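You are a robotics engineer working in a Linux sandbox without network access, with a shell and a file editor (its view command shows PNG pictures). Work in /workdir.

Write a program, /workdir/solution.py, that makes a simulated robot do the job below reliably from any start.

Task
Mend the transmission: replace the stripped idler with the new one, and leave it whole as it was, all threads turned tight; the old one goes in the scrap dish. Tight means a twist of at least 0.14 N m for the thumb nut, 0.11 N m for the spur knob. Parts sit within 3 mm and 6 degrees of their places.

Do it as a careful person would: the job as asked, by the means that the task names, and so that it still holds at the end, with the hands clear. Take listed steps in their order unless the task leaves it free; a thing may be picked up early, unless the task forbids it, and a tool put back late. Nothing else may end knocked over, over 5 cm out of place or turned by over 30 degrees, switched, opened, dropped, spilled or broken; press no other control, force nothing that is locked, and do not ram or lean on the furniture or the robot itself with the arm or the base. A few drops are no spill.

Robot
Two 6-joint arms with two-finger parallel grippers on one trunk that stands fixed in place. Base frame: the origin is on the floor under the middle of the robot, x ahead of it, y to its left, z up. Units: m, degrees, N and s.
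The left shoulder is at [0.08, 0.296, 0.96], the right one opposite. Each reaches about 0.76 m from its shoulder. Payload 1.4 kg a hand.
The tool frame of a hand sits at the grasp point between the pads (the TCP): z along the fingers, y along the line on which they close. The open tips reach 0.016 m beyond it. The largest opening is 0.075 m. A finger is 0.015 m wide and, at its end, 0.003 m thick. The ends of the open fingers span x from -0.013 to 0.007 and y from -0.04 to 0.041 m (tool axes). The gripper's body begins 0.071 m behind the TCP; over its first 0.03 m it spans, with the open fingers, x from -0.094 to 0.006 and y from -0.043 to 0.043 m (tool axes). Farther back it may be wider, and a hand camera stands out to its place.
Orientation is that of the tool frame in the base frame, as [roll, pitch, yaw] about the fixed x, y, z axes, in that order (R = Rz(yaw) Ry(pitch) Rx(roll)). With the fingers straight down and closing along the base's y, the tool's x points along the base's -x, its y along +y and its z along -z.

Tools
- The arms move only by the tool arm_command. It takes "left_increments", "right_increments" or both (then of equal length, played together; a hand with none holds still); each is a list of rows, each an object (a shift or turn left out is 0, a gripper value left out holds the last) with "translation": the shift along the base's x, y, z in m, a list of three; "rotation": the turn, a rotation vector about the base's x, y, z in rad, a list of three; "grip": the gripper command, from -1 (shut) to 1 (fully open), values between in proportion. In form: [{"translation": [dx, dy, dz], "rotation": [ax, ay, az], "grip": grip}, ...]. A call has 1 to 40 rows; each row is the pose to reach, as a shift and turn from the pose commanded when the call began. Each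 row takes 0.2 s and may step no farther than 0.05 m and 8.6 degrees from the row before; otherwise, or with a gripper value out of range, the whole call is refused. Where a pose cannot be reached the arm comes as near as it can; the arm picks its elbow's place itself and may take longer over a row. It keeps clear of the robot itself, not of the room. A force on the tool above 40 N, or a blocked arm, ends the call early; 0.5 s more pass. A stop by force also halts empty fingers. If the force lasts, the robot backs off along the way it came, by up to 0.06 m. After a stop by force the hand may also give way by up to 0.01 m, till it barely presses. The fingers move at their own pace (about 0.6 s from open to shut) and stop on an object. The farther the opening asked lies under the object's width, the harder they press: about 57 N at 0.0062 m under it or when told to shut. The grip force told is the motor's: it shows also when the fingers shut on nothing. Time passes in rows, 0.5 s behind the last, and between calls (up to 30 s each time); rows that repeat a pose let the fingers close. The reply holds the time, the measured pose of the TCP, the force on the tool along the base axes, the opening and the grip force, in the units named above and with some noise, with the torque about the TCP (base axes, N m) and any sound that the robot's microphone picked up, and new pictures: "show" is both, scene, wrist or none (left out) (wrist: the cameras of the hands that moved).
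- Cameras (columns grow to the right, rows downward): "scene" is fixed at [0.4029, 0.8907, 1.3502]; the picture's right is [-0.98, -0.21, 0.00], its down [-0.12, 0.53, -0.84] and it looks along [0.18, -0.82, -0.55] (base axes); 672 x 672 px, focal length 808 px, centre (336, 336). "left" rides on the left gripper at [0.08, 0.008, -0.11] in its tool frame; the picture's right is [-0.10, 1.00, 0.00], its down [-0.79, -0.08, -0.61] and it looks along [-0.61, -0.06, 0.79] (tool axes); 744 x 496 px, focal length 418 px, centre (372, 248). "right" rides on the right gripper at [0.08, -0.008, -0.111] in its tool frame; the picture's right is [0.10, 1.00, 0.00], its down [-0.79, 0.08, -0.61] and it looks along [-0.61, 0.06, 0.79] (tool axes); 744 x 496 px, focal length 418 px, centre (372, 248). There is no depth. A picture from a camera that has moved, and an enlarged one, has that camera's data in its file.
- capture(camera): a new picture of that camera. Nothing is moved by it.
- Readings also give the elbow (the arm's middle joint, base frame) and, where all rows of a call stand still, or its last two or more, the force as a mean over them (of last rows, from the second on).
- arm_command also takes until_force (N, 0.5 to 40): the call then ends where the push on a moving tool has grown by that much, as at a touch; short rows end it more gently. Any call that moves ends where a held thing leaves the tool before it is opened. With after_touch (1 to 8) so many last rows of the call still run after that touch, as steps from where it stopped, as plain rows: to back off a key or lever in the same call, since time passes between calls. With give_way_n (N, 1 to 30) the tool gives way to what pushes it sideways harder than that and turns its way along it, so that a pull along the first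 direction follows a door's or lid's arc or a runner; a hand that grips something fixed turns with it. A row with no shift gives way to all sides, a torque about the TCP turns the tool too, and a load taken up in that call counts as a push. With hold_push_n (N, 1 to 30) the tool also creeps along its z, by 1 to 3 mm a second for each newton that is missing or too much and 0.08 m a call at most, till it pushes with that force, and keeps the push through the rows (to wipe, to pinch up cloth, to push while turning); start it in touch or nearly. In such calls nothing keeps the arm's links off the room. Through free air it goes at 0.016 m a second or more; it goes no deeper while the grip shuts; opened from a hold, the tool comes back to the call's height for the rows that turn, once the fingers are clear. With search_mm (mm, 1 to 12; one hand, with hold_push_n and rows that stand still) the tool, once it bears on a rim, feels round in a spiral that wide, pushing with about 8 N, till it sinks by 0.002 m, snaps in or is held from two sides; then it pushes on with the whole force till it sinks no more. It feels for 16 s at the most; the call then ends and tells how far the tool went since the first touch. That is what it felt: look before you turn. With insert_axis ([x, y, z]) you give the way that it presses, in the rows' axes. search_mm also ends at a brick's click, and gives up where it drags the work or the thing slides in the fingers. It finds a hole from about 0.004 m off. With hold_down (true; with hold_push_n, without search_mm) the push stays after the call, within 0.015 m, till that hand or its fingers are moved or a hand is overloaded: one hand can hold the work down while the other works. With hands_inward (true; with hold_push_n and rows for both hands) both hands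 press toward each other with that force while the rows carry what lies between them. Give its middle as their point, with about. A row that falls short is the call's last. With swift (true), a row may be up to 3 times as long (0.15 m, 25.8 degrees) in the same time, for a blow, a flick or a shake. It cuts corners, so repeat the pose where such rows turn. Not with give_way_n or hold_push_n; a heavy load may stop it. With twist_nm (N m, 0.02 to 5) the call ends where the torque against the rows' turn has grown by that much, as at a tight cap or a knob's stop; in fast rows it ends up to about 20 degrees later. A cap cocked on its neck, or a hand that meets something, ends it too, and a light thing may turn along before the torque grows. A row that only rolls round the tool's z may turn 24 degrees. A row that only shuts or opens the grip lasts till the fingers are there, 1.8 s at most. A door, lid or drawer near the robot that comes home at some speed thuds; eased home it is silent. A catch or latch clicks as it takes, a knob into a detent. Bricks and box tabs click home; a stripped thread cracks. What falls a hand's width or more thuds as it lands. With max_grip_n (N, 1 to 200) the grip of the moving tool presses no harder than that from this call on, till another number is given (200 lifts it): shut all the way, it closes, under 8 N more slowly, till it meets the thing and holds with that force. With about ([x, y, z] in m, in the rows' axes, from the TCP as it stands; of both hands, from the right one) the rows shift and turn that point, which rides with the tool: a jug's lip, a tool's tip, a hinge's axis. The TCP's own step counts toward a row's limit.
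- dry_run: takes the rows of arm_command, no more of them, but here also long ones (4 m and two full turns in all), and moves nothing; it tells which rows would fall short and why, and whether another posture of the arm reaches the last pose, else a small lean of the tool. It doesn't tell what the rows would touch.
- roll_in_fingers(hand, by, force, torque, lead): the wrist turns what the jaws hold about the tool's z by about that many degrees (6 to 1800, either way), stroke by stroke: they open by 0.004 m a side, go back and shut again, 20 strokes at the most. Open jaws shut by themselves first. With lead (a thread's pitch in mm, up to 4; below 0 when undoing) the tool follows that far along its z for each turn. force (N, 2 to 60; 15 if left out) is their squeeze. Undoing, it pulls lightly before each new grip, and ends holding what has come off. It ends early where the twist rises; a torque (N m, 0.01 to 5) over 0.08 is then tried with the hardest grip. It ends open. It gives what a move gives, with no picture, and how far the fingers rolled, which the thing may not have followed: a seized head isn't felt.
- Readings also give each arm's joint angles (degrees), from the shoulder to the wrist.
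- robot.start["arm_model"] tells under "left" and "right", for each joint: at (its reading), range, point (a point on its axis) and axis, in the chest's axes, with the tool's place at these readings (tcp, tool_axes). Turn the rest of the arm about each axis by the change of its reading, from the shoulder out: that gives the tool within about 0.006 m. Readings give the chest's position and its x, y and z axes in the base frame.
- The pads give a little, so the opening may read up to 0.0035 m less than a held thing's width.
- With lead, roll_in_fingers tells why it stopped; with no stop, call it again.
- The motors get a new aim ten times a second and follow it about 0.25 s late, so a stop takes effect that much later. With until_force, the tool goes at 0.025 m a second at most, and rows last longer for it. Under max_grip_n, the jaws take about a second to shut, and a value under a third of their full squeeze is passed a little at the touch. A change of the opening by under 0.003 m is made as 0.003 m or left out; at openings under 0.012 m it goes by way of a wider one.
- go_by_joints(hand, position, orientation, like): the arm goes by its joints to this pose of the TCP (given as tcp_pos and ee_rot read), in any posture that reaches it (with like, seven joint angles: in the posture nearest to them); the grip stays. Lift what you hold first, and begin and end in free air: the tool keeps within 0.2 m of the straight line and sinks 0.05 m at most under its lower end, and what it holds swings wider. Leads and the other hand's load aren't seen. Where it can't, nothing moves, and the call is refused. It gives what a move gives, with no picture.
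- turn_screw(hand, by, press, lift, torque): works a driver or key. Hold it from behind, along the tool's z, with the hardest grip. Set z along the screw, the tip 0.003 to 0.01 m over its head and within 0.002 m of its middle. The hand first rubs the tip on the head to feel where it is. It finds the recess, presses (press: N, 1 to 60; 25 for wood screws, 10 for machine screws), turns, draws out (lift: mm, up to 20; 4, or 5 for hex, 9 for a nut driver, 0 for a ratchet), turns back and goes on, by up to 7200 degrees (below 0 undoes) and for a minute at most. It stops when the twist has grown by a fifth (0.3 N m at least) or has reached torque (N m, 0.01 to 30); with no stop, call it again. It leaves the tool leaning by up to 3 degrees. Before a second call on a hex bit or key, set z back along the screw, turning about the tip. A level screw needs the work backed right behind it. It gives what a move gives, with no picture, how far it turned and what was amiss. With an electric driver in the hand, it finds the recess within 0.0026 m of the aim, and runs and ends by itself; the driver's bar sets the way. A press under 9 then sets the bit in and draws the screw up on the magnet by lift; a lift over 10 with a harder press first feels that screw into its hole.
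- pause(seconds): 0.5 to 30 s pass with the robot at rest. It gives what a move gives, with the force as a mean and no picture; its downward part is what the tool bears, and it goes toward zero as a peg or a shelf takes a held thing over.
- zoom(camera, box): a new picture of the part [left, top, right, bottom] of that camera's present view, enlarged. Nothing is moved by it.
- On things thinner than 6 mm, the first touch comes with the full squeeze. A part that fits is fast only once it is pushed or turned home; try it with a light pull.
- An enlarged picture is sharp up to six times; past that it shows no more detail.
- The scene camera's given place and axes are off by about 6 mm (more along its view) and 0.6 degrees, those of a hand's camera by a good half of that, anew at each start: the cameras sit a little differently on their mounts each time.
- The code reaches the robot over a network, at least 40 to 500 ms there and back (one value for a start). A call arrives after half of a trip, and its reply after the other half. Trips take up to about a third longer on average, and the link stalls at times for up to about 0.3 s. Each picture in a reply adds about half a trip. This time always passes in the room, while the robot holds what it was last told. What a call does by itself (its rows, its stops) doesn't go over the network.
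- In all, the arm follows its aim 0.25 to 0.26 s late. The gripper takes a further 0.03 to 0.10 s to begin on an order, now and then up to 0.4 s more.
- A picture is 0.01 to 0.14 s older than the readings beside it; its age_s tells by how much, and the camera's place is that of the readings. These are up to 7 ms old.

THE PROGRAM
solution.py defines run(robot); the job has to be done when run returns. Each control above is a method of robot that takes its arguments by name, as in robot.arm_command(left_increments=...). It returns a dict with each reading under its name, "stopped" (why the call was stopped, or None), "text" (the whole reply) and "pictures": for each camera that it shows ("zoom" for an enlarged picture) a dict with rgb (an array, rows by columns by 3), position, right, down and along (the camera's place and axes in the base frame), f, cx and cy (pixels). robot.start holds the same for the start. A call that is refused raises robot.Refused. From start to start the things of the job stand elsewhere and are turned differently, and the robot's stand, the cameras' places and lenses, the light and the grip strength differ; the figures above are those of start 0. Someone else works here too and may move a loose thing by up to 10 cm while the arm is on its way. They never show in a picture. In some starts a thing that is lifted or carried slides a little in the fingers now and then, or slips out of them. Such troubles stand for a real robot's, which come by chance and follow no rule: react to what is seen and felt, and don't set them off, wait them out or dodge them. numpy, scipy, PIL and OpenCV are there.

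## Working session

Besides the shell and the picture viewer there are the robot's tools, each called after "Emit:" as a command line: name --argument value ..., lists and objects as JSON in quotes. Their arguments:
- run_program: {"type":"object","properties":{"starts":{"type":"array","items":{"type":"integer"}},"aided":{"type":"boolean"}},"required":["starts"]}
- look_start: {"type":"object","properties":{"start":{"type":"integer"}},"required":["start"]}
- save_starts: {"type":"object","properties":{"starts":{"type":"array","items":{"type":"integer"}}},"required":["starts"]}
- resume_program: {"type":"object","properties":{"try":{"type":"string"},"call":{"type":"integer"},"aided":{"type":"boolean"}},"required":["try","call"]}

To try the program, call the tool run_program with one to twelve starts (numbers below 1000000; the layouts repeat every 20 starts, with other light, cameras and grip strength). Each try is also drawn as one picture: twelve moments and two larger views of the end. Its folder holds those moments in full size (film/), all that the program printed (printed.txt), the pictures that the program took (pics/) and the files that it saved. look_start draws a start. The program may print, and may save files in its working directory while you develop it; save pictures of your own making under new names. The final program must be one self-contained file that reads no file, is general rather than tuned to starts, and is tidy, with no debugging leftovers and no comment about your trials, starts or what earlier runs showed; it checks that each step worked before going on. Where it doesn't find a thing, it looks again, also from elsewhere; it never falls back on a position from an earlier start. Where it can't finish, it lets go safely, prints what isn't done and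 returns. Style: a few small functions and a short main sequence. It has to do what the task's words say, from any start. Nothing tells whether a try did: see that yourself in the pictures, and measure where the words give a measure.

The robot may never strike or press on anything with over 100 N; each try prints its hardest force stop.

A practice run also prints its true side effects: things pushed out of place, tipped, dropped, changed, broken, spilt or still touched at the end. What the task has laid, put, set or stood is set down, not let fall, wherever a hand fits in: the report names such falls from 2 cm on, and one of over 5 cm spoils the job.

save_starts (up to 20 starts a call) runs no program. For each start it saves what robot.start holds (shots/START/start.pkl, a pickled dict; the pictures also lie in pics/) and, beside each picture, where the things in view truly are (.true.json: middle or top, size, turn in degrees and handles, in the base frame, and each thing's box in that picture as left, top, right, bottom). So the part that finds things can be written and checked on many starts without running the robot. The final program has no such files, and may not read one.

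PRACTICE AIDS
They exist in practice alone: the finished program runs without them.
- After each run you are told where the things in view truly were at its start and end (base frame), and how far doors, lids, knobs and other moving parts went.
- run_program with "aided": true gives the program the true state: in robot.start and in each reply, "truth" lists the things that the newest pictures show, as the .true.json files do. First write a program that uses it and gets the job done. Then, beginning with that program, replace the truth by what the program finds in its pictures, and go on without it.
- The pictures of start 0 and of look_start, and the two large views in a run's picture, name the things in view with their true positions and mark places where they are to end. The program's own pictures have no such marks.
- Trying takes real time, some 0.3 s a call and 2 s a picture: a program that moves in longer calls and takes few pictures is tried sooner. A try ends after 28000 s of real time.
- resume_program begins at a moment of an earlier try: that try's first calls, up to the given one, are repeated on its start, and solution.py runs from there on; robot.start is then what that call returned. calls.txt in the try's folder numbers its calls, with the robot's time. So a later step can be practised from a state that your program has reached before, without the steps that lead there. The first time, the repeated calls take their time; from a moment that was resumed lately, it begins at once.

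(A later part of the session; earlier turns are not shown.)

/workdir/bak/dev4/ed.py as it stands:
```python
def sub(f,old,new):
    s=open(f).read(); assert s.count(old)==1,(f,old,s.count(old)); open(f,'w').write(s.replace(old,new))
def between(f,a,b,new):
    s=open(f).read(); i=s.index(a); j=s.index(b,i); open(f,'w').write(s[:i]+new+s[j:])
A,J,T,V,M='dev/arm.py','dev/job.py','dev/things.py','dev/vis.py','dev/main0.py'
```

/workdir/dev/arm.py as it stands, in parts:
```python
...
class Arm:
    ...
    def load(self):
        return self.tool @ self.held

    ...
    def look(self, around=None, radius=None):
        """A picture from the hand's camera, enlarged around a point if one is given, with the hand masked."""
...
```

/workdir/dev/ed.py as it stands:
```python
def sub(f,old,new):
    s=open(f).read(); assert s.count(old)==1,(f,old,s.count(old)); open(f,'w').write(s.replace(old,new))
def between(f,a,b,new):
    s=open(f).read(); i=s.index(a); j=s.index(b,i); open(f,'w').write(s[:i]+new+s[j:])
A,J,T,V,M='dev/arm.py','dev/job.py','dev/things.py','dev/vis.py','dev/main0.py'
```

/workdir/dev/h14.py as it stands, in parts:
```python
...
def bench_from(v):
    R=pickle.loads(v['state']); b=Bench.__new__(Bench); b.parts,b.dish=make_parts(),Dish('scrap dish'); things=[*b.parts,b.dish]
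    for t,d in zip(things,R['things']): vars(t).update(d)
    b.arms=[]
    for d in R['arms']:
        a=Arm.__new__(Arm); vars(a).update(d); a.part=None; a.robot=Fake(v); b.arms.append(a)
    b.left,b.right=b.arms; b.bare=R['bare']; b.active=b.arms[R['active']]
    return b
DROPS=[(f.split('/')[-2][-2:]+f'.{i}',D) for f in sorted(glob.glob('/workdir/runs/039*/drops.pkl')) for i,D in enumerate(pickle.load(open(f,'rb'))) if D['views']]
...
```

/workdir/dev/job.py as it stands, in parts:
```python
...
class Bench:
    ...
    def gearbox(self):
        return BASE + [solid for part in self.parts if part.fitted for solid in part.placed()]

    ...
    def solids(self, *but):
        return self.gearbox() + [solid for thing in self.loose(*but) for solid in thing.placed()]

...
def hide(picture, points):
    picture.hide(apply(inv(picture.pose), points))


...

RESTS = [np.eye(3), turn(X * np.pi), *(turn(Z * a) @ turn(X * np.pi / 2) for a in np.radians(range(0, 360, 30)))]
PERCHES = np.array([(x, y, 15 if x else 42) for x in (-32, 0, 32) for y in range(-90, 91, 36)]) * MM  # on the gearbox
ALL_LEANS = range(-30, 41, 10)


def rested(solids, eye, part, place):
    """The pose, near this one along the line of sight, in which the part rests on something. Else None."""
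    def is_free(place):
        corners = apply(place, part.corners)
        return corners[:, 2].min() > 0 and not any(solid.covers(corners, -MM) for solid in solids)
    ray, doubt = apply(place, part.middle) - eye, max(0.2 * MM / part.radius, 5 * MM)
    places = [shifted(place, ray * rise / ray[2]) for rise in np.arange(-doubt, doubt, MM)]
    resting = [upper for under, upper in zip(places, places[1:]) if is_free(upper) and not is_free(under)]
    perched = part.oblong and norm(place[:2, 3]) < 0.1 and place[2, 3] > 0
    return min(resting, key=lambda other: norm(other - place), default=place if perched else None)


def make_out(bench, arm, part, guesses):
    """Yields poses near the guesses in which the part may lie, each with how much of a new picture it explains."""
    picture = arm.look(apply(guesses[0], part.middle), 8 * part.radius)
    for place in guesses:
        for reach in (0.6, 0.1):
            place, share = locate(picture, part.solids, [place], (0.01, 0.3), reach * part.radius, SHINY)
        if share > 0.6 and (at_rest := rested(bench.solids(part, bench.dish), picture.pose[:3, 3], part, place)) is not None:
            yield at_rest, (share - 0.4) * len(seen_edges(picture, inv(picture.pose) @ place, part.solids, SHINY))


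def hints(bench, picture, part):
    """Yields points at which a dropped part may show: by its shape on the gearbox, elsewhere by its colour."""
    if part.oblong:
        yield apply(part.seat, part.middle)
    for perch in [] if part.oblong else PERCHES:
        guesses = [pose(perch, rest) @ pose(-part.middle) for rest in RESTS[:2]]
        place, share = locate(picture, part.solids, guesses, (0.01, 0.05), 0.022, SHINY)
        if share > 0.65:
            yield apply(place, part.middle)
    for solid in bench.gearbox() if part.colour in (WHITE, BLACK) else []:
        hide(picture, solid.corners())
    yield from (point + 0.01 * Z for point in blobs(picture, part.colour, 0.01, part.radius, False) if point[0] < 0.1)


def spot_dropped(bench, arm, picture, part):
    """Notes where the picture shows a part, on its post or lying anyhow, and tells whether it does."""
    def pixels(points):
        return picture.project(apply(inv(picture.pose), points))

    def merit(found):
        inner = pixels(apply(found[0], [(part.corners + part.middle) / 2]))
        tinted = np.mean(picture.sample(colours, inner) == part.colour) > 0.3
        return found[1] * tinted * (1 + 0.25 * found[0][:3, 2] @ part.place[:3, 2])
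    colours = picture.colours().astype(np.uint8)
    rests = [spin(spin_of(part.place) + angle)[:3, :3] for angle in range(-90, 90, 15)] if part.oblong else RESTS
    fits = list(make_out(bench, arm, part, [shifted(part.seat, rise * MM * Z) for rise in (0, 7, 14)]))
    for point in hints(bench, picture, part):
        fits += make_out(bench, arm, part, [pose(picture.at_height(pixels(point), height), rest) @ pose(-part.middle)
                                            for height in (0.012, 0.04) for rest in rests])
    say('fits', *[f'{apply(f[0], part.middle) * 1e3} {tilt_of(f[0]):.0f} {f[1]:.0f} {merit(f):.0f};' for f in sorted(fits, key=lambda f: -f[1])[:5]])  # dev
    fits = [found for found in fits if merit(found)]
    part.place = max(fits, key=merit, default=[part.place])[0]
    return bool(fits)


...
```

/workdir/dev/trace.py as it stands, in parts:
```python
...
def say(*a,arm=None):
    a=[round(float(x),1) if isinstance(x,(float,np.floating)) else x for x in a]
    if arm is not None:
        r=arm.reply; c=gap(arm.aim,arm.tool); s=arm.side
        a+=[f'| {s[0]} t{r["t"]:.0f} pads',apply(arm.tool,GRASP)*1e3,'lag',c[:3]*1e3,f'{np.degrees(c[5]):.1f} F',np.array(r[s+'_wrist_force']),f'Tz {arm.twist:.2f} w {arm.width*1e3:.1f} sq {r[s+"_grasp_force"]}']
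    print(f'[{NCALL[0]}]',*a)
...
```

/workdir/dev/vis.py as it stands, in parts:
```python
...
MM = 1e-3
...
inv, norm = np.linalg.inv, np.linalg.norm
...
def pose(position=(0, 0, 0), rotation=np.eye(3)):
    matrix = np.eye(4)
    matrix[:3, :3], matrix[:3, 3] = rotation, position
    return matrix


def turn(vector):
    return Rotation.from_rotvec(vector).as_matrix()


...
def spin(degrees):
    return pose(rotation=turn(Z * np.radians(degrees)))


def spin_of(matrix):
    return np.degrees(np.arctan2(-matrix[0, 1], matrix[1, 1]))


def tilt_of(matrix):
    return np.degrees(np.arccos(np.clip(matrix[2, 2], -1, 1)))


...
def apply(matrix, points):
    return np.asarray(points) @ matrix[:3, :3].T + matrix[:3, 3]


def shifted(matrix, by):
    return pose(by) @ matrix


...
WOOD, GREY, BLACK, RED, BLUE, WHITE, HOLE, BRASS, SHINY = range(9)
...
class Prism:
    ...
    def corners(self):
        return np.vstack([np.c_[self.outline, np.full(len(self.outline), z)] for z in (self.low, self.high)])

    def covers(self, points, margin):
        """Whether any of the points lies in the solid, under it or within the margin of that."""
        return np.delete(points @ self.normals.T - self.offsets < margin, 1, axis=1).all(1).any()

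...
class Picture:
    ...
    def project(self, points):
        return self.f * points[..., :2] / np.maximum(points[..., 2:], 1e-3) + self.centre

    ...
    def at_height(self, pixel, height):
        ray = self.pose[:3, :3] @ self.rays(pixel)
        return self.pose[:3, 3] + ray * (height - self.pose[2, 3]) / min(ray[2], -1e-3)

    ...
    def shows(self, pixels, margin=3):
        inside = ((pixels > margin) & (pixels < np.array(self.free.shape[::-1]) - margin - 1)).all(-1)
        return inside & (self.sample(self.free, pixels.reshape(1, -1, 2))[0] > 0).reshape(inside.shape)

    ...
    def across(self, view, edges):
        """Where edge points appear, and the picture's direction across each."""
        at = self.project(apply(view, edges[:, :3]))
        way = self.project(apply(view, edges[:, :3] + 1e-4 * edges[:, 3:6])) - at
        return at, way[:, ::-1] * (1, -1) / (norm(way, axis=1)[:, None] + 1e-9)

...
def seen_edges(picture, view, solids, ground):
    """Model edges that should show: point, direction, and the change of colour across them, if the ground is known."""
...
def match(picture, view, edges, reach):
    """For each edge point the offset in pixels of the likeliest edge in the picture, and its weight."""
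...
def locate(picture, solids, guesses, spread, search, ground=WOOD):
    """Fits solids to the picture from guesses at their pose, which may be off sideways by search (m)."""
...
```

```bash
cd /workdir; cat > /tmp/e.py <<'E'
import sys; sys.path.insert(0,'dev')
from ed import *
between(J,"def rested(","def hints(",'''def rested(solids, eye, part, place):
    """The pose, near this one along the line of sight, in which the part rests on something. Else None."""
    def is_free(place):
        points = apply(place, [part.middle, *part.corners])
        return points[:, 2].min() > 0 and not any(solid.covers(points, -MM) for solid in solids)
    ray, doubt = apply(place, part.middle) - eye, max(0.15 * MM / part.radius, 6 * MM)
    places = [shifted(place, ray * rise / ray[2]) for rise in np.arange(-doubt, doubt, MM)]
    resting = [upper for under, upper in zip(places, places[1:]) if is_free(upper) and not is_free(under)]
    perched = part.oblong and norm(place[:2, 3]) < 0.15 and is_free(place)
    return min(resting, key=lambda other: norm(other - place), default=place if perched else None)


def make_out(bench, arm, part, guesses, width=SIZE):
    """Yields poses near the guesses in which the part may lie, each with how much of a new picture it explains."""
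    picture = arm.look(apply(guesses[0], part.middle), width * part.radius)
    for other in bench.parts:
        if other is not part and other.colour == part.colour and other.place is not None:
            hide(picture, apply(other.place, other.corners))
    for place in guesses:
        for reach in (0.6, 0.1):
            place, share = locate(picture, part.solids, [place], (0.01, 0.3), reach * part.radius, SHINY)
        if share > 0.6:
            yield place, (share - 0.4) * len(seen_edges(picture, inv(picture.pose) @ place, part.solids, SHINY))


''')
sub(J,"ALL_LEANS = range(-30, 41, 10)\n","ALL_LEANS = range(-30, 41, 10)\nSIZE = 8\n")
sub(J,"""    say('fits', *""","""    fits = [(place, score) for seen, score in fits
            if (place := rested(bench.solids(part, bench.dish), picture.pose[:3, 3], part, seen)) is not None]
    say('fits', *""")
E
python3 /tmp/e.py
cat > dev/h15.py <<'E'
from h14 import *
from multiprocessing import Pool
def one(a):
    n,D=a; t=D['truth']; b=bench_from(D['views'][0]); a=b.active; part=[p for p in b.parts if p.name==D['part']][0]
    if t is not None and t['c'][2]>0.08: return None
    out=[]; dbg.say=lambda *x,**k: out.append(' '.join(x[1:4]))
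    t0=time.time(); pic=a.look(); vis=t is not None and t['c'][2]>-0.01 and pic.shows(pic.project(apply(inv(pic.pose),[t['c']])),5)[0]
    ok=spot_dropped(b,a,pic,part); e=ok and (apply(part.place,part.height/2*Z)-t['c'])*1e3
    v='none' if not ok and not vis else 'MISS' if not ok else 'FALSE' if norm(e)>20 else 'TILT' if abs(tilt_of(part.place)-t['tilt'])>25 else 'FAR' if norm(e)>8 else 'ok'
    return v,f"{v} {n} {D['part']} {(t['c']*1e3).round()} {t['tilt']} {time.time()-t0:.0f}s: {out[0]}"
if __name__=='__main__':
    import collections
    np.set_printoptions(precision=0)
    with Pool(2) as p: R=[r for r in p.map(one,DROPS,1) if r]
    for v,l in R:
        if v not in ('ok','none') or len(sys.argv)>1: print(l)
    print(collections.Counter(v for v,l in R))
E
cd dev; export OMP_NUM_THREADS=1 OPENBLAS_NUM_THREADS=1; time python3 h15.py all
```

```text
MISS 72.0 new idler [-57. -84.  11.] 125 3s: 
ok 72.1 spur knob [-155.  -98.    7.] 0 5s: [-155.  -97.    7.] 2 35 43; [42. 80. 16.] 176 26 0; [38. 79. 19.] 85 24 0;
none 72.2 spur knob [-391.  -37. -687.] 180 3s: [ 40. -95.  15.] 178 30 0; [ 36. -92.  19.] 83 27 0; [ 36. -92.  19.] 84 25 0;
ok 72.3 spur gear [-120.  -16.    7.] 180 1s: [-119.  -16.   12.] 174 23 18;
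TILT 72.4 left thumb nut [ -88. -205.    7.] 180 4s: [ -89. -202.    7.] 174 30 22; [ -88. -202.    7.] 175 29 22; [ -90. -200.   11.] 5 21 26;
MISS 73.0 new idler [-41. -80.  22.] 90 2s: 
MISS 73.1 spur knob [ -60. -148.    7.] 0 3s: [42. 80. 15.] 175 29 0; [38. 79. 19.] 85 27 0; [38. 79. 19.] 86 26 0;
none 73.2 spur knob [ 321.   68. -728.] 90 3s: [  39. -105.   15.] 177 36 0; [  34. -101.   20.] 69 28 0; [  34. -101.   20.] 80 26 0;
ok 73.3 spur gear [-126.   45.    7.] 0 1s: [-126.   46.    5.] 2 45 56; [-130.   48.   12.] 177 27 20;
ok 73.4 spur gear [-77.  -2.   7.] 180 2s: [-77.  -2.  12.] 179 37 27; [-80.  -1.  21.] 125 24 21;
none 73.5 left thumb nut [-346. -124. -687.] 180 3s: 
FALSE 73.6 right thumb nut [-346. -124. -687.] 180 3s: [-69.  31.  10.] 90 41 41; [-68.  30.   6.] 177 30 23; [-71.  31.  11.] 3 27 34;
FALSE 73.7 cover [ 1.  0. 35.] 0 4s: [-75. -64.  20.] 13 72 90;
FAR 73.8 stripped idler [-58. -25.  13.] 90 8s: [-62. -17.  20.] 90 32 32; [-57. -22.  15.] 93 20 20; [-59. -20.  19.] 101 17 16;
ok 74.0 new idler [-70. -69.   9.] 0 3s: [-70. -69.   5.] 0 53 66; [-75. -67.  14.] 177 29 22; [-75. -67.  14.] 90 24 24;
ok 74.1 new idler [-79. -86.   9.] 0 3s: [-78. -85.   6.] 0 53 66; [-84. -83.  15.] 174 34 25; [-84. -83.  15.] 92 32 32;
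none 74.2 new idler [-174.  174.    9.] 180 1s: 
none 74.3 spur knob [-348.  -77. -682.] 90 3s: [ 43. -96.  15.] 177 34 0; [44. 70. 15.] 178 28 0; [ 38. -93.  19.] 81 27 0;
none 74.4 spur gear [-155.  -39.    7.] 0 1s: 
TILT 74.5 spur gear [-58. -61.  12.] 14 2s: [-64. -59.  22.] 121 32 28; [-64. -59.  22.] 121 32 28; [-60. -60.  14.] 166 30 23;
none 74.6 left thumb nut [-1656.  1301.  -730.] 90 2s: 
TILT 74.7 right thumb nut [-71.  22.   7.] 180 4s: [-71.  22.   6.] 179 51 38; [-74.  22.  11.] 1 36 44; [-74.  22.  11.] 70 30 33;
ok 74.8 cover [-84. -94.  15.] 9 3s: [-80. -97.  15.] 10 73 91; [-80. -97.  15.] 10 73 91;
MISS 74.9 stripped idler [-41. -42.  28.] 29 4s: 
ok 75.0 new idler [ -63. -112.    9.] 0 3s: [ -63. -112.    5.] 1 52 65; [ -70. -109.   15.] 92 32 32; [ -69. -108.   15.] 179 31 23;
TILT 75.1 new idler [-63. -84.  11.] 126 3s: [-60. -85.  15.] 113 30 27; [-59. -86.  12.] 28 24 30; [-60. -85.  15.] 89 20 20;
ok 75.2 spur knob [-109.   85.    7.] 180 3s: [ 41. -95.  15.] 177 31 0; [-108.   85.   10.] 161 29 22; [ 37. -93.  19.] 84 26 0;
ok 75.3 spur gear [-118.   41.    7.] 0 1s: [-118.   41.    5.] 2 45 56; [-121.   42.   12.] 179 26 20;
ok 75.4 spur gear [-64. -17.  15.] 21 1s: [-63. -17.  12.] 21 53 65; [-64. -16.  15.] 158 37 29;
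none 75.5 left thumb nut [-164.  -22.   10.] 90 2s: 
MISS 75.7 cover [-96.  30.  22.] 172 3s: 
ok 75.8 stripped idler [-94. -95.   9.] 0 5s: [-93. -94.   6.] 1 38 48; [-97. -92.  15.] 92 25 25; [-98. -91.  15.] 79 24 26;
FALSE 75.9 stripped idler [-60. -73.   9.] 0 5s: [-67. -66.  26.] 91 21 21; [-67. -65.  25.] 169 17 13;
ok 76.0 new idler [-66. -68.   9.] 0 4s: [-65. -68.   5.] 0 53 66; [-72. -66.  15.] 89 31 31; [-71. -67.  14.] 179 29 21;
TILT 76.1 new idler [-80. -81.  11.] 126 4s: [-79. -83.  15.] 84 21 22; [67. 48. 16.] 111 17 0; [68. 46. 15.] 113 16 0;
ok 76.2 spur knob [-27.  68.  15.] 180 6s: [-25.  68.  15.] 179 33 25; [-25.  68.  15.] 179 33 24; [39. 71. 16.] 175 31 0;
ok 76.3 spur gear [-136.  -23.    7.] 0 1s: [-137.  -22.    5.] 3 30 38; [-139.  -19.   12.] 176 19 14;
TILT 76.4 spur gear [-70. -25.   7.] 180 2s: [-71. -25.  12.] 178 33 25; [-75. -23.  22.] 119 29 25; [-75. -23.  22.] 118 26 23;
none 76.5 left thumb nut [-151.  -33.    7.] 180 4s: 
none 76.6 right thumb nut [ -54.  258. -730.] 90 5s: 
MISS 76.7 cover [-110.  -27.   18.] 163 3s: 
MISS 76.8 stripped idler [ -75. -138.   11.] 125 3s: 
ok 77.0 new idler [-61. -84.   9.] 0 2s: [-61. -83.   6.] 1 47 59; [-65. -77.  16.] 102 32 30; [-67. -79.  15.] 92 31 31;
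TILT 77.1 new idler [-78. -84.   9.] 0 2s: [-81. -81.  15.] 173 28 21; [-80. -82.  14.] 91 25 25; [-81. -81.  15.] 93 18 18;
none 77.2 new idler [-130.  148.    9.] 0 1s: [43. 56. 21.] 91 11 0;
ok 77.3 spur knob [-103.   69.   12.] 138 3s: [  41. -106.   16.] 177 34 0; [-102.   69.   13.] 135 34 28; [  36. -102.   20.] 71 32 0;
ok 77.4 spur gear [-71. -25.   7.] 180 1s: [-71. -24.  12.] 179 34 25; [-75. -23.  21.] 121 29 25; [-76. -22.  22.] 118 18 16;
ok 77.5 left thumb nut [-155.  -42.    7.] 180 4s: [-155.  -42.    6.] 176 31 23; [-155.  -41.   10.] 3 15 19; [-157.  -41.   11.] 69 15 0;
none 77.6 right thumb nut [-1342.  1421.  -730.] 90 2s: 
FAR 77.7 cover [-54.  41.  34.] 32 3s: [-55.  38.  45.] 20 54 67; [-55.  38.  45.] 19 52 65;
ok 77.8 stripped idler [-99. -85.   9.] 0 5s: [-98. -85.   5.] 0 39 48; [-101.  -81.   15.] 88 26 27; [-102.  -82.   15.] 85 25 25;
ok 78.0 new idler [-67. -68.   9.] 0 2s: [-67. -68.   6.] 0 53 66; [-72. -66.  15.] 172 30 22; [-73. -66.  15.] 178 27 20;
TILT 78.1 new idler [ -71. -108.   11.] 126 3s: [ -69. -101.   14.] 91 16 16;
ok 78.2 spur knob [-39.  64.  15.] 180 4s: [-37.  64.  15.] 179 39 30; [-37.  64.  15.] 179 39 30; [ 40. -95.  16.] 177 29 0;
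TILT 78.3 spur gear [-109.   76.    7.] 180 1s: [-112.   75.   20.] 128 27 23;
ok 78.4 left thumb nut [-84. -52.   7.] 180 3s: [-84. -51.   7.] 178 53 40; [-84. -51.   6.] 177 45 33; [-86. -50.  10.] 2 27 34;
ok 78.5 right thumb nut [-91. -75.   7.] 0 3s: [-91. -75.  11.] 3 41 52; [-90. -75.  10.] 2 41 51; [-91. -75.  12.] 62 24 26;
none 78.6 right thumb nut [-493.  663. -730.] 90 2s: 
ok 78.7 cover [-60.  53.  33.] 9 3s: [-56.  49.  33.] 9 91 113;
ok 78.8 stripped idler [-142.  -52.    9.] 0 5s: [-142.  -52.    7.] 4 28 35; [-146.  -51.   15.] 179 15 12;
ok 79.0 new idler [-128. -117.    9.] 0 4s: [-128. -115.    8.] 10 32 40; [-128. -111.   15.] 176 17 13; [-129. -113.   15.] 88 13 14;
ok 79.1 new idler [ -52. -138.    9.] 0 4s: [ -52. -138.    6.] 2 43 54; [ -55. -133.   14.] 178 27 21; [ -56. -133.   14.] 92 24 24;
TILT 79.2 new idler [-119.   29.    9.] 0 3s: [-120.   31.   16.] 166 21 16; [-119.   30.   15.] 89 19 19; [-119.   31.   15.] 83 17 18;
FAR 79.3 spur knob [-83.  79.   7.] 180 4s: [-86.  79.  19.] 167 32 24; [  29. -100.   15.] 179 27 0; [ 26. -97.  19.] 88 26 0;
ok 79.4 spur gear [-86. -10.   7.] 180 2s: [-86.  -9.  11.] 179 31 23;
TILT 79.5 left thumb nut [-153.  -42.    7.] 180 2s: [-149.  -42.   10.] 90 5 5; [-153.  -41.   10.] 97 5 5;
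TILT 79.6 right thumb nut [-112.   42.    7.] 180 4s: [-111.   41.    8.] 171 56 42; [-113.   42.   11.] 3 35 43;
MISS 79.7 cover [-88.  27.  21.] 159 4s: 
FALSE 79.8 stripped idler [-41. -47.  27.] 35 4s: [-42. -29.  35.] 87 24 24; [-40. -42.  32.] 91 21 21;
Counter({'ok': 29, 'none': 13, 'TILT': 12, 'MISS': 8, 'FALSE': 4, 'FAR': 3})
real	1m54.642s
user	3m42.869s
sys	0m1.056s
```

```bash
cd /workdir; cat > /tmp/e.py <<'E'
import sys; sys.path.insert(0,'dev')
from ed import *
sub(J,"max(0.15 * MM / part.radius, 6 * MM)","max(0.25 * MM / part.radius, 6 * MM)")
sub(J,"(1 + 0.25 * found[0][:3, 2] @ part.place[:3, 2])","(1 + 0.25 * found[0][:2, 2] @ part.place[:2, 2])")
sub(J,"""RESTS = [np.eye(3), turn(X * np.pi), *(turn(Z * a) @ turn(X * np.pi / 2) for a in np.radians(range(0, 360, 30)))]
""","""RESTS = [np.eye(3), turn(X * np.pi), *(turn(Z * np.radians(yaw)) @ turn(X * np.radians(tilt))
                                       for tilt in (90, 125) for yaw in range(0, 360, 30))]
""")
sub(J,"SIZE = 8\n","import os; SIZE = float(os.environ.get('SIZE', 8)); SH = float(os.environ.get('SH', 0.6)); B0 = float(os.environ.get('B0', 0.4))\n")
sub(J,"""        if share > 0.6:
            yield place, (share - 0.4)""","""        if share > SH:
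            yield place, (share - B0)""")
E
python3 /tmp/e.py; cd dev; export OMP_NUM_THREADS=1 OPENBLAS_NUM_THREADS=1; python3 h15.py | cut -c1-170; SIZE=5.5 SH=0.5 B0=0.3 python3 h15.py | cut -c1-170
```

```text
FALSE 72.2 spur knob [-391.  -37. -687.] 180 4s: [ 34. -92.  20.] 129 30 0; [ 39. -94.  15.] 178 30 0; [ 35. -92.  19.] 83 27 0;
TILT 72.3 spur gear [-120.  -16.    7.] 180 2s: [-120.  -14.   17.] 139 27 27; [-121.  -15.   15.] 150 27 27; [-121.  -14.   18.] 140 24 24;
MISS 73.0 new idler [-41. -80.  22.] 90 3s: 
FALSE 73.1 spur knob [ -60. -148.    7.] 0 5s: [42. 80. 16.] 175 29 0; [38. 79. 20.] 85 27 0; [38. 79. 19.] 86 26 0;
FALSE 73.2 spur knob [ 321.   68. -728.] 90 6s: [  39. -105.   15.] 177 36 0; [  33. -100.   21.] 69 28 0; [  34. -101.   20.] 80 26 0;
FALSE 73.6 right thumb nut [-346. -124. -687.] 180 5s: [-69.  31.  10.] 90 41 41; [-71.  31.  11.] 112 35 35; [-70.  32.  11.] 116 32 32;
FALSE 73.7 cover [ 1.  0. 35.] 0 4s: [-75. -64.  20.] 13 72 72;
FAR 73.8 stripped idler [-58. -25.  13.] 90 14s: [-62. -17.  20.] 90 32 32; [-31. -21.  56.] 125 23 23; [-57.  64.  16.] 122 23 23;
FALSE 74.3 spur knob [-348.  -77. -682.] 90 5s: [ 43. -96.  15.] 177 34 0; [39. 69. 19.] 132 29 0; [43. 70. 15.] 178 28 0;
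FALSE 74.9 stripped idler [-41. -42.  28.] 29 7s: [-22. -28.  46.] 121 25 25;
MISS 75.7 cover [-96.  30.  22.] 172 3s: 
FALSE 75.9 stripped idler [-60. -73.   9.] 0 8s: [-68. -66.  25.] 2 39 39; [-68. -67.  25.] 94 25 25; [-70. -67.  29.] 99 21 21;
TILT 76.2 spur knob [-27.  68.  15.] 180 12s: [-26.  68.  18.] 142 35 35; [-25.  68.  15.] 179 33 33; [-25.  68.  15.] 179 33 33;
FALSE 76.6 right thumb nut [ -54.  258. -730.] 90 11s: [-13.  28.  63.] 139 20 0; [-13.  28.  68.] 126 19 19; [-110. -180.   11.] 125 18 18;
MISS 76.7 cover [-110.  -27.   18.] 163 3s: 
MISS 76.8 stripped idler [ -75. -138.   11.] 125 6s: 
FAR 77.7 cover [-54.  41.  34.] 32 3s: [-55.  38.  45.] 20 54 54; [-55.  38.  45.] 19 52 52;
TILT 79.2 new idler [-119.   29.    9.] 0 5s: [-120.   31.   16.] 166 21 21; [-119.   31.   15.] 120 20 20; [-119.   31.   15.] 127 19 19;
FAR 79.3 spur knob [-83.  79.   7.] 180 7s: [-85.  79.  19.] 167 32 32; [  29. -100.   15.] 179 27 0; [ 26. -97.  19.] 88 26 0;
TILT 79.4 spur gear [-86. -10.   7.] 180 2s: [-87.  -8.  17.] 144 33 33; [-87.  -9.  16.] 145 33 33; [-86.  -9.  13.] 174 33 33;
TILT 79.5 left thumb nut [-153.  -42.    7.] 180 5s: [-155.  -43.   11.] 128 8 8; [-154.  -42.   11.] 100 7 7; [-155.  -43.   10.] 139 7 7;
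MISS 79.7 cover [-88.  27.  21.] 159 4s: 
FALSE 79.8 stripped idler [-41. -47.  27.] 35 8s: [-67.  55.  43.] 114 27 0; [-42. -29.  35.] 87 24 24; [-40. -42.  31.] 91 21 21;
Counter({'ok': 37, 'FALSE': 10, 'none': 9, 'TILT': 5, 'MISS': 5, 'FAR': 3})
FALSE 72.2 spur knob [-391.  -37. -687.] 180 5s: [ 39. -94.  15.] 178 50 0; [ 35. -92.  19.] 99 47 0; [ 35. -92.  20.] 129 40 0;
TILT 72.3 spur gear [-120.  -16.    7.] 180 2s: [-120.  -15.   17.] 141 30 30; [-121.  -15.   15.] 147 27 27; [-121.  -15.   15.] 150 27 27;
MISS 73.0 new idler [-41. -80.  22.] 90 3s: [58. 29. 16.] 167 43 0; [63. 29. 15.] 179 34 0; [61. 29. 15.] 121 31 0;
FALSE 73.1 spur knob [ -60. -148.    7.] 0 7s: [42. 80. 15.] 176 49 0; [39. 79. 19.] 86 39 0; [38. 79. 19.] 86 39 0;
FALSE 73.2 spur knob [ 321.   68. -728.] 90 8s: [  39. -105.   15.] 177 57 0; [  34. -101.   20.] 104 55 0; [  34. -101.   20.] 135 45 0;
FALSE 73.6 right thumb nut [-346. -124. -687.] 180 7s: [-69.  31.  10.] 89 75 75; [-69.  31.  10.] 89 69 69; [-71.  31.  11.] 124 46 46;
FALSE 73.7 cover [ 1.  0. 35.] 0 4s: [-75. -64.  20.] 13 96 96; [-79. -62.  22.] 11 68 68;
FAR 73.8 stripped idler [-58. -25.  13.] 90 19s: [-62. -17.  20.] 90 53 53; [-32. -20.  57.] 127 49 49; [-63. -17.  20.] 88 42 42;
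FALSE 74.3 spur knob [-348.  -77. -682.] 90 8s: [ 42. -96.  16.] 177 52 0; [ 38. -93.  19.] 101 44 0; [43. 70. 15.] 178 43 0;
FALSE 74.9 stripped idler [-41. -42.  28.] 29 9s: [-21. -28.  46.] 123 39 39; [-16. -32.  51.] 127 31 31; [-18. -32.  52.] 137 28 28;
FALSE 75.2 spur knob [-109.   85.    7.] 180 7s: [ 41. -95.  15.] 178 51 0; [ 36. -93.  19.] 99 49 0; [ 36. -93.  19.] 83 43 0;
FALSE 75.7 cover [-96.  30.  22.] 172 3s: [-2. -4. 52.] 30 22 22;
TILT 75.9 stripped idler [-60. -73.   9.] 0 10s: [-70. -65.  28.] 139 32 32; [-68. -65.  26.] 90 31 31; [-69. -67.  25.] 132 30 30;
FALSE 76.6 right thumb nut [ -54.  258. -730.] 90 13s: [-6. 26. 62.] 84 38 0; [-14.  30.  64.] 132 34 0; [-3. 32. 61.] 90 33 33;
MISS 76.7 cover [-110.  -27.   18.] 163 4s: 
FALSE 76.8 stripped idler [ -75. -138.   11.] 125 7s: [-156.    8.   40.] 117 20 20;
FAR 77.7 cover [-54.  41.  34.] 32 4s: [-55.  38.  45.] 20 77 77; [-55.  38.  45.] 19 75 75;
TILT 78.3 spur gear [-109.   76.    7.] 180 3s: [-112.   75.   20.] 127 40 40; [-109.   75.   12.] 179 39 39; [-113.   75.   20.] 128 39 39;
FALSE 78.6 right thumb nut [-493.  663. -730.] 90 4s: [-92. -43.  24.] 81 16 16;
FALSE 78.8 stripped idler [-142.  -52.    9.] 0 12s: [-45. -24.  39.] 131 42 0; [-28. -30.  50.] 132 38 38; [-142.  -52.    6.] 4 38 38;
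TILT 79.0 new idler [-128. -117.    9.] 0 8s: [-129. -113.   15.] 179 40 40; [-129. -112.   15.] 89 39 39; [-128. -111.   16.] 171 39 39;
TILT 79.1 new idler [ -52. -138.    9.] 0 10s: [ -55. -133.   15.] 177 43 43; [ -55. -134.   15.] 177 36 36; [ -53. -137.    7.] 7 36 36;
FAR 79.3 spur knob [-83.  79.   7.] 180 11s: [  29. -100.   15.] 177 48 0; [-86.  80.  19.] 167 46 46; [-86.  80.  20.] 165 42 42;
TILT 79.4 spur gear [-86. -10.   7.] 180 3s: [-87.  -8.  18.] 138 44 44; [-87.  -8.  17.] 140 44 44; [-87.  -8.  17.] 141 44 44;
MISS 79.7 cover [-88.  27.  21.] 159 6s: 
FALSE 79.8 stripped idler [-41. -47.  27.] 35 10s: [-45. -26.  42.] 87 48 48; [-67.  53.  43.] 114 46 0; [-35. -38.  35.] 86 31 31;
Counter({'ok': 36, 'FALSE': 14, 'none': 7, 'TILT': 6, 'MISS': 3, 'FAR': 3})
```

```bash
cd /workdir/dev; cat > h16.py <<'E'
from h14 import *
from multiprocessing import Pool
def fits_of(a):
    n,D=a; t=D['truth']; b=bench_from(D['views'][0]); arm=b.active; part=[p for p in b.parts if p.name==D['part']][0]
    if t is not None and t['c'][2]>0.08: return None
    if n=='73.6': t=dict(c=np.array([-68,31,10])*MM,tilt=90)
    if n=='73.7': t=dict(c=np.array([-78,-62,21])*MM,tilt=13)
    pic=arm.look(); vis=t['c'][2]>-0.01 and pic.shows(pic.project(apply(inv(pic.pose),[t['c']])),12)[0]
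    colours=pic.colours().astype(np.uint8); px=lambda p: pic.project(apply(inv(pic.pose),p)); out=[]
    rests=[spin(spin_of(part.place)+a)[:3,:3] for a in range(-90,90,15)] if part.oblong else RESTS
    for point in list(hints(b,pic,part)):
        guesses=[pose(pic.at_height(px(point),h),r)@pose(-part.middle) for h in (0.012,0.04) for r in rests]
        z=arm.look(apply(guesses[0],part.middle),8*part.radius)
        for other in b.parts:
            if other is not part and other.colour==part.colour and other.place is not None: hide(z,apply(other.place,other.corners))
        known=z.across(inv(z.pose),seen_edges(z,inv(z.pose),b.gearbox(),SHINY))[0]
        for place in guesses:
            for reach in (0.6,0.1): place,share=locate(z,part.solids,[place],(0.01,0.3),reach*part.radius,SHINY)
            if share<0.5: continue
            view=inv(z.pose)@place; e=seen_edges(z,view,part.solids,SHINY); at,nrm,off,w=match(z,view,e,3); good=(w>0.3)&(abs(off)<1.5)
            near=np.zeros(len(at),bool) if not len(known) else (norm(at[:,None]-known,axis=2).min(1)<4)
            r=rested(b.solids(part,b.dish),z.pose[:3,3],part,place)
            m=np.zeros(colours.shape,np.uint8)
            for s in part.solids: cv2.fillConvexPoly(m,cv2.convexHull(px(apply(place,s.corners())).round().astype(np.int32)),1)
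            ring=cv2.dilate(m,np.ones((9,9)))>cv2.dilate(m,np.ones((3,3))); free=arm.look().free>0 if 0 else True
            out.append(dict(place=place,rest=r,share=share,N=len(e),near=(good&near).sum(),fin=(colours[m>0]==part.colour).mean() if m.any() else 0,fout=(colours[ring]==part.colour).mean() if ring.any() else 0,
                 err=norm(apply(place if r is None else r,part.height/2*Z)-t['c'])*1e3,tilt=tilt_of(place)))
    return n,part.name,t,vis,out
if __name__=='__main__':
    with Pool(2) as p: R=[r for r in p.map(fits_of,DROPS,1) if r]
    pickle.dump(R,open('/tmp/fits.pkl','wb'))
E
export OMP_NUM_THREADS=1 OPENBLAS_NUM_THREADS=1; python3 h16.py; cat > h17.py <<'E'
import pickle,numpy as np
R=pickle.load(open('/tmp/fits.pkl','rb'))
def d(f): return '-' if f is None else f"s{f['share']:.2f} N{f['N']} k{f['near']} in{f['fin']:.1f} out{f['fout']:.1f} t{f['tilt']:.0f} e{f['err']:.0f}{'' if f['rest'] is not None else ' X'}"
sc=lambda f:(f['share']-.4)*f['N']
for n,name,t,vis,F in R:
    good=max([f for f in F if f['err']<22 and abs(f['tilt']-t['tilt'])<25],key=sc,default=None)
    bad=max([f for f in F if not(f['err']<22 and abs(f['tilt']-t['tilt'])<25) and f['fin']>0.15 and f['rest'] is not None],key=sc,default=None)
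    if vis or bad: print(n,name.split()[-1][:5],t['tilt'] if vis else 'gone','|',d(good),'|',d(bad))
E
python3 h17.py
```

```text
72.0 idler 125 | s0.80 N90 k17 in0.9 out0.3 t125 e1 | s0.55 N107 k16 in0.9 out0.3 t92 e4
72.1 knob 0 | s0.76 N98 k0 in0.9 out0.0 t2 e1 | s0.73 N66 k0 in1.0 out0.0 t150 e4
72.2 knob gone | - | s0.72 N71 k20 in0.9 out0.2 t124 e792
72.3 gear 180 | s0.86 N51 k0 in0.9 out0.0 t174 e2 | s0.85 N61 k0 in0.9 out0.0 t139 e7
72.4 nut 180 | s0.67 N110 k0 in0.4 out0.0 t174 e2 | s0.66 N82 k0 in0.4 out0.0 t5 e7
73.0 idler 90 | - | -
73.1 knob 0 | - | s0.71 N80 k19 in0.9 out0.2 t128 e146
73.2 knob gone | - | s0.71 N73 k21 in0.9 out0.2 t124 e837
73.3 gear 0 | s0.89 N92 k0 in0.9 out0.0 t2 e1 | s0.92 N52 k0 in0.9 out0.0 t177 e4
73.4 gear 180 | s0.92 N71 k8 in0.9 out0.0 t179 e0 | s0.81 N72 k8 in0.9 out0.0 t127 e11
73.5 nut gone | - | s0.63 N98 k40 in0.2 out0.3 t122 e771
73.6 nut 90 | s0.74 N120 k0 in0.6 out0.0 t90 e3 | s0.66 N122 k0 in0.5 out0.0 t116 e5
73.7 cover 13 | s0.70 N240 k10 in0.8 out0.2 t13 e2 | -
73.8 idler 90 | s0.76 N89 k27 in0.8 out0.1 t90 e8 | s0.61 N110 k0 in0.8 out0.4 t125 e47
74.0 idler 0 | s0.87 N112 k3 in0.8 out0.0 t0 e1 | s0.78 N77 k3 in0.8 out0.0 t177 e5
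74.1 idler 0 | s0.87 N112 k0 in0.8 out0.0 t0 e2 | s0.84 N76 k0 in0.8 out0.0 t174 e6
74.3 knob gone | - | s0.63 N71 k20 in0.9 out0.2 t126 e772
74.5 gear 14 | s0.87 N108 k22 in0.9 out0.0 t12 e1 | s0.87 N71 k10 in0.9 out0.0 t123 e8
74.7 nut 180 | s0.82 N122 k0 in0.5 out0.0 t179 e2 | s0.85 N79 k0 in0.5 out0.0 t1 e2
74.8 cover 9 | s0.66 N281 k11 in1.0 out0.1 t10 e1 | -
74.9 idler 29 | - | s0.61 N119 k1 in0.9 out0.7 t121 e26
75.0 idler 0 | s0.89 N107 k4 in0.8 out0.0 t1 e2 | s0.70 N105 k0 in0.8 out0.2 t92 e12
75.1 idler 126 | s0.68 N110 k14 in0.9 out0.2 t113 e3 | s0.63 N106 k16 in0.8 out0.3 t28 e5
75.2 knob 180 | s0.84 N67 k0 in1.0 out0.0 t161 e3 | s0.71 N71 k20 in0.9 out0.2 t125 e112
75.3 gear 0 | s0.92 N86 k0 in0.9 out0.0 t2 e1 | s0.94 N49 k0 in0.9 out0.0 t179 e3
75.4 gear 21 | s0.91 N103 k27 in0.8 out0.0 t21 e0 | s0.99 N70 k25 in0.8 out0.0 t142 e1
75.7 cover 172 | - | s0.51 N104 k17 in0.5 out0.6 t30 e101
75.8 idler 0 | s0.75 N109 k0 in0.7 out0.0 t1 e2 | s0.64 N105 k0 in0.8 out0.2 t92 e9
75.9 idler 0 | - | s0.78 N103 k12 in0.8 out0.1 t2 e23
76.0 idler 0 | s0.88 N109 k13 in0.8 out0.1 t0 e1 | s0.69 N106 k12 in0.8 out0.3 t89 e11
76.1 idler 126 | s0.78 N95 k0 in0.9 out0.0 t125 e2 | s0.61 N102 k0 in0.7 out0.1 t84 e7
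76.2 knob 180 | s0.80 N82 k4 in0.9 out0.0 t179 e2 | s0.87 N76 k6 in1.0 out0.0 t142 e3
76.3 gear 0 | s0.85 N67 k0 in0.9 out0.0 t3 e2 | s0.84 N45 k0 in0.8 out0.0 t138 e9
76.4 gear 180 | s0.85 N73 k13 in0.8 out0.0 t178 e1 | s0.81 N74 k18 in0.8 out0.0 t121 e12
76.5 nut gone | - | s0.83 N67 k0 in0.2 out0.1 t130 e152
76.6 nut gone | - | s0.58 N115 k4 in0.3 out0.0 t87 e823
76.7 cover 163 | - | -
76.8 idler 125 | - | s0.58 N42 k0 in0.2 out0.3 t114 e164
77.0 idler 0 | s0.83 N109 k18 in0.9 out0.2 t1 e1 | s0.70 N105 k8 in0.9 out0.4 t102 e10
77.1 idler 0 | s0.70 N111 k0 in0.8 out0.0 t7 e2 | s0.65 N110 k0 in0.8 out0.2 t89 e10
77.2 idler gone | - | s0.55 N20 k11 in0.2 out0.1 t177 e192
77.3 knob 138 | s0.89 N76 k0 in0.9 out0.0 t138 e1 | s0.66 N73 k21 in0.9 out0.2 t126 e93
77.4 gear 180 | s0.86 N73 k14 in0.8 out0.0 t179 e2 | s0.83 N72 k18 in0.8 out0.0 t123 e12
77.5 nut gone | s0.98 N53 k0 in0.7 out0.0 t176 e2 | s0.59 N100 k32 in0.2 out0.2 t120 e105
77.7 cover 32 | s0.64 N226 k34 in1.0 out0.4 t20 e11 | -
77.8 idler 0 | s0.75 N110 k0 in0.7 out0.0 t0 e1 | s0.72 N83 k0 in0.2 out0.2 t126 e104
78.0 idler 0 | s0.88 N110 k10 in0.8 out0.0 t0 e1 | s0.80 N76 k12 in0.8 out0.0 t129 e5
78.1 idler 126 | s0.78 N89 k2 in0.8 out0.0 t127 e2 | s0.58 N105 k2 in0.8 out0.0 t89 e5
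78.2 knob 180 | s0.90 N79 k6 in0.9 out0.0 t179 e2 | s0.80 N75 k3 in1.0 out0.0 t144 e4
78.3 gear 180 | s0.87 N67 k0 in0.8 out0.0 t177 e1 | s0.82 N71 k0 in0.8 out0.0 t130 e10
78.4 nut 180 | s0.84 N122 k0 in0.6 out0.0 t178 e1 | s0.68 N127 k0 in0.5 out0.0 t147 e6
78.5 nut 0 | s0.92 N79 k0 in0.6 out0.0 t3 e1 | s0.71 N76 k0 in0.6 out0.0 t62 e4
78.6 nut gone | - | s0.55 N27 k0 in0.4 out0.0 t86 e1108
78.7 cover 9 | s0.75 N263 k40 in1.0 out0.3 t9 e2 | s0.55 N251 k32 in0.9 out0.3 t34 e9
78.8 idler 0 | s0.69 N99 k0 in0.7 out0.2 t4 e2 | s0.62 N118 k0 in0.9 out0.5 t132 e117
79.0 idler 0 | s0.71 N104 k0 in0.8 out0.0 t10 e4 | s0.74 N75 k0 in0.8 out0.0 t128 e5
79.1 idler 0 | s0.89 N89 k0 in0.6 out0.0 t2 e1 | s0.80 N69 k0 in0.6 out0.0 t178 e6
79.2 idler 0 | s0.59 N99 k0 in0.9 out0.0 t2 e3 | s0.73 N63 k0 in0.9 out0.0 t166 e2
79.3 knob 180 | s0.83 N73 k0 in0.9 out0.0 t167 e11 | s0.73 N77 k15 in1.0 out0.2 t117 e93
79.4 gear 180 | s0.86 N71 k0 in0.8 out0.0 t174 e2 | s0.86 N72 k0 in0.8 out0.0 t144 e6
79.5 nut gone | - | s0.68 N27 k0 in0.9 out0.0 t128 e5
79.6 nut 180 | s0.92 N108 k0 in0.7 out0.0 t171 e2 | s0.89 N71 k0 in0.7 out0.0 t3 e1
79.7 cover 159 | - | -
79.8 idler 35 | - | s0.86 N59 k43 in0.3 out0.1 t114 e107
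```

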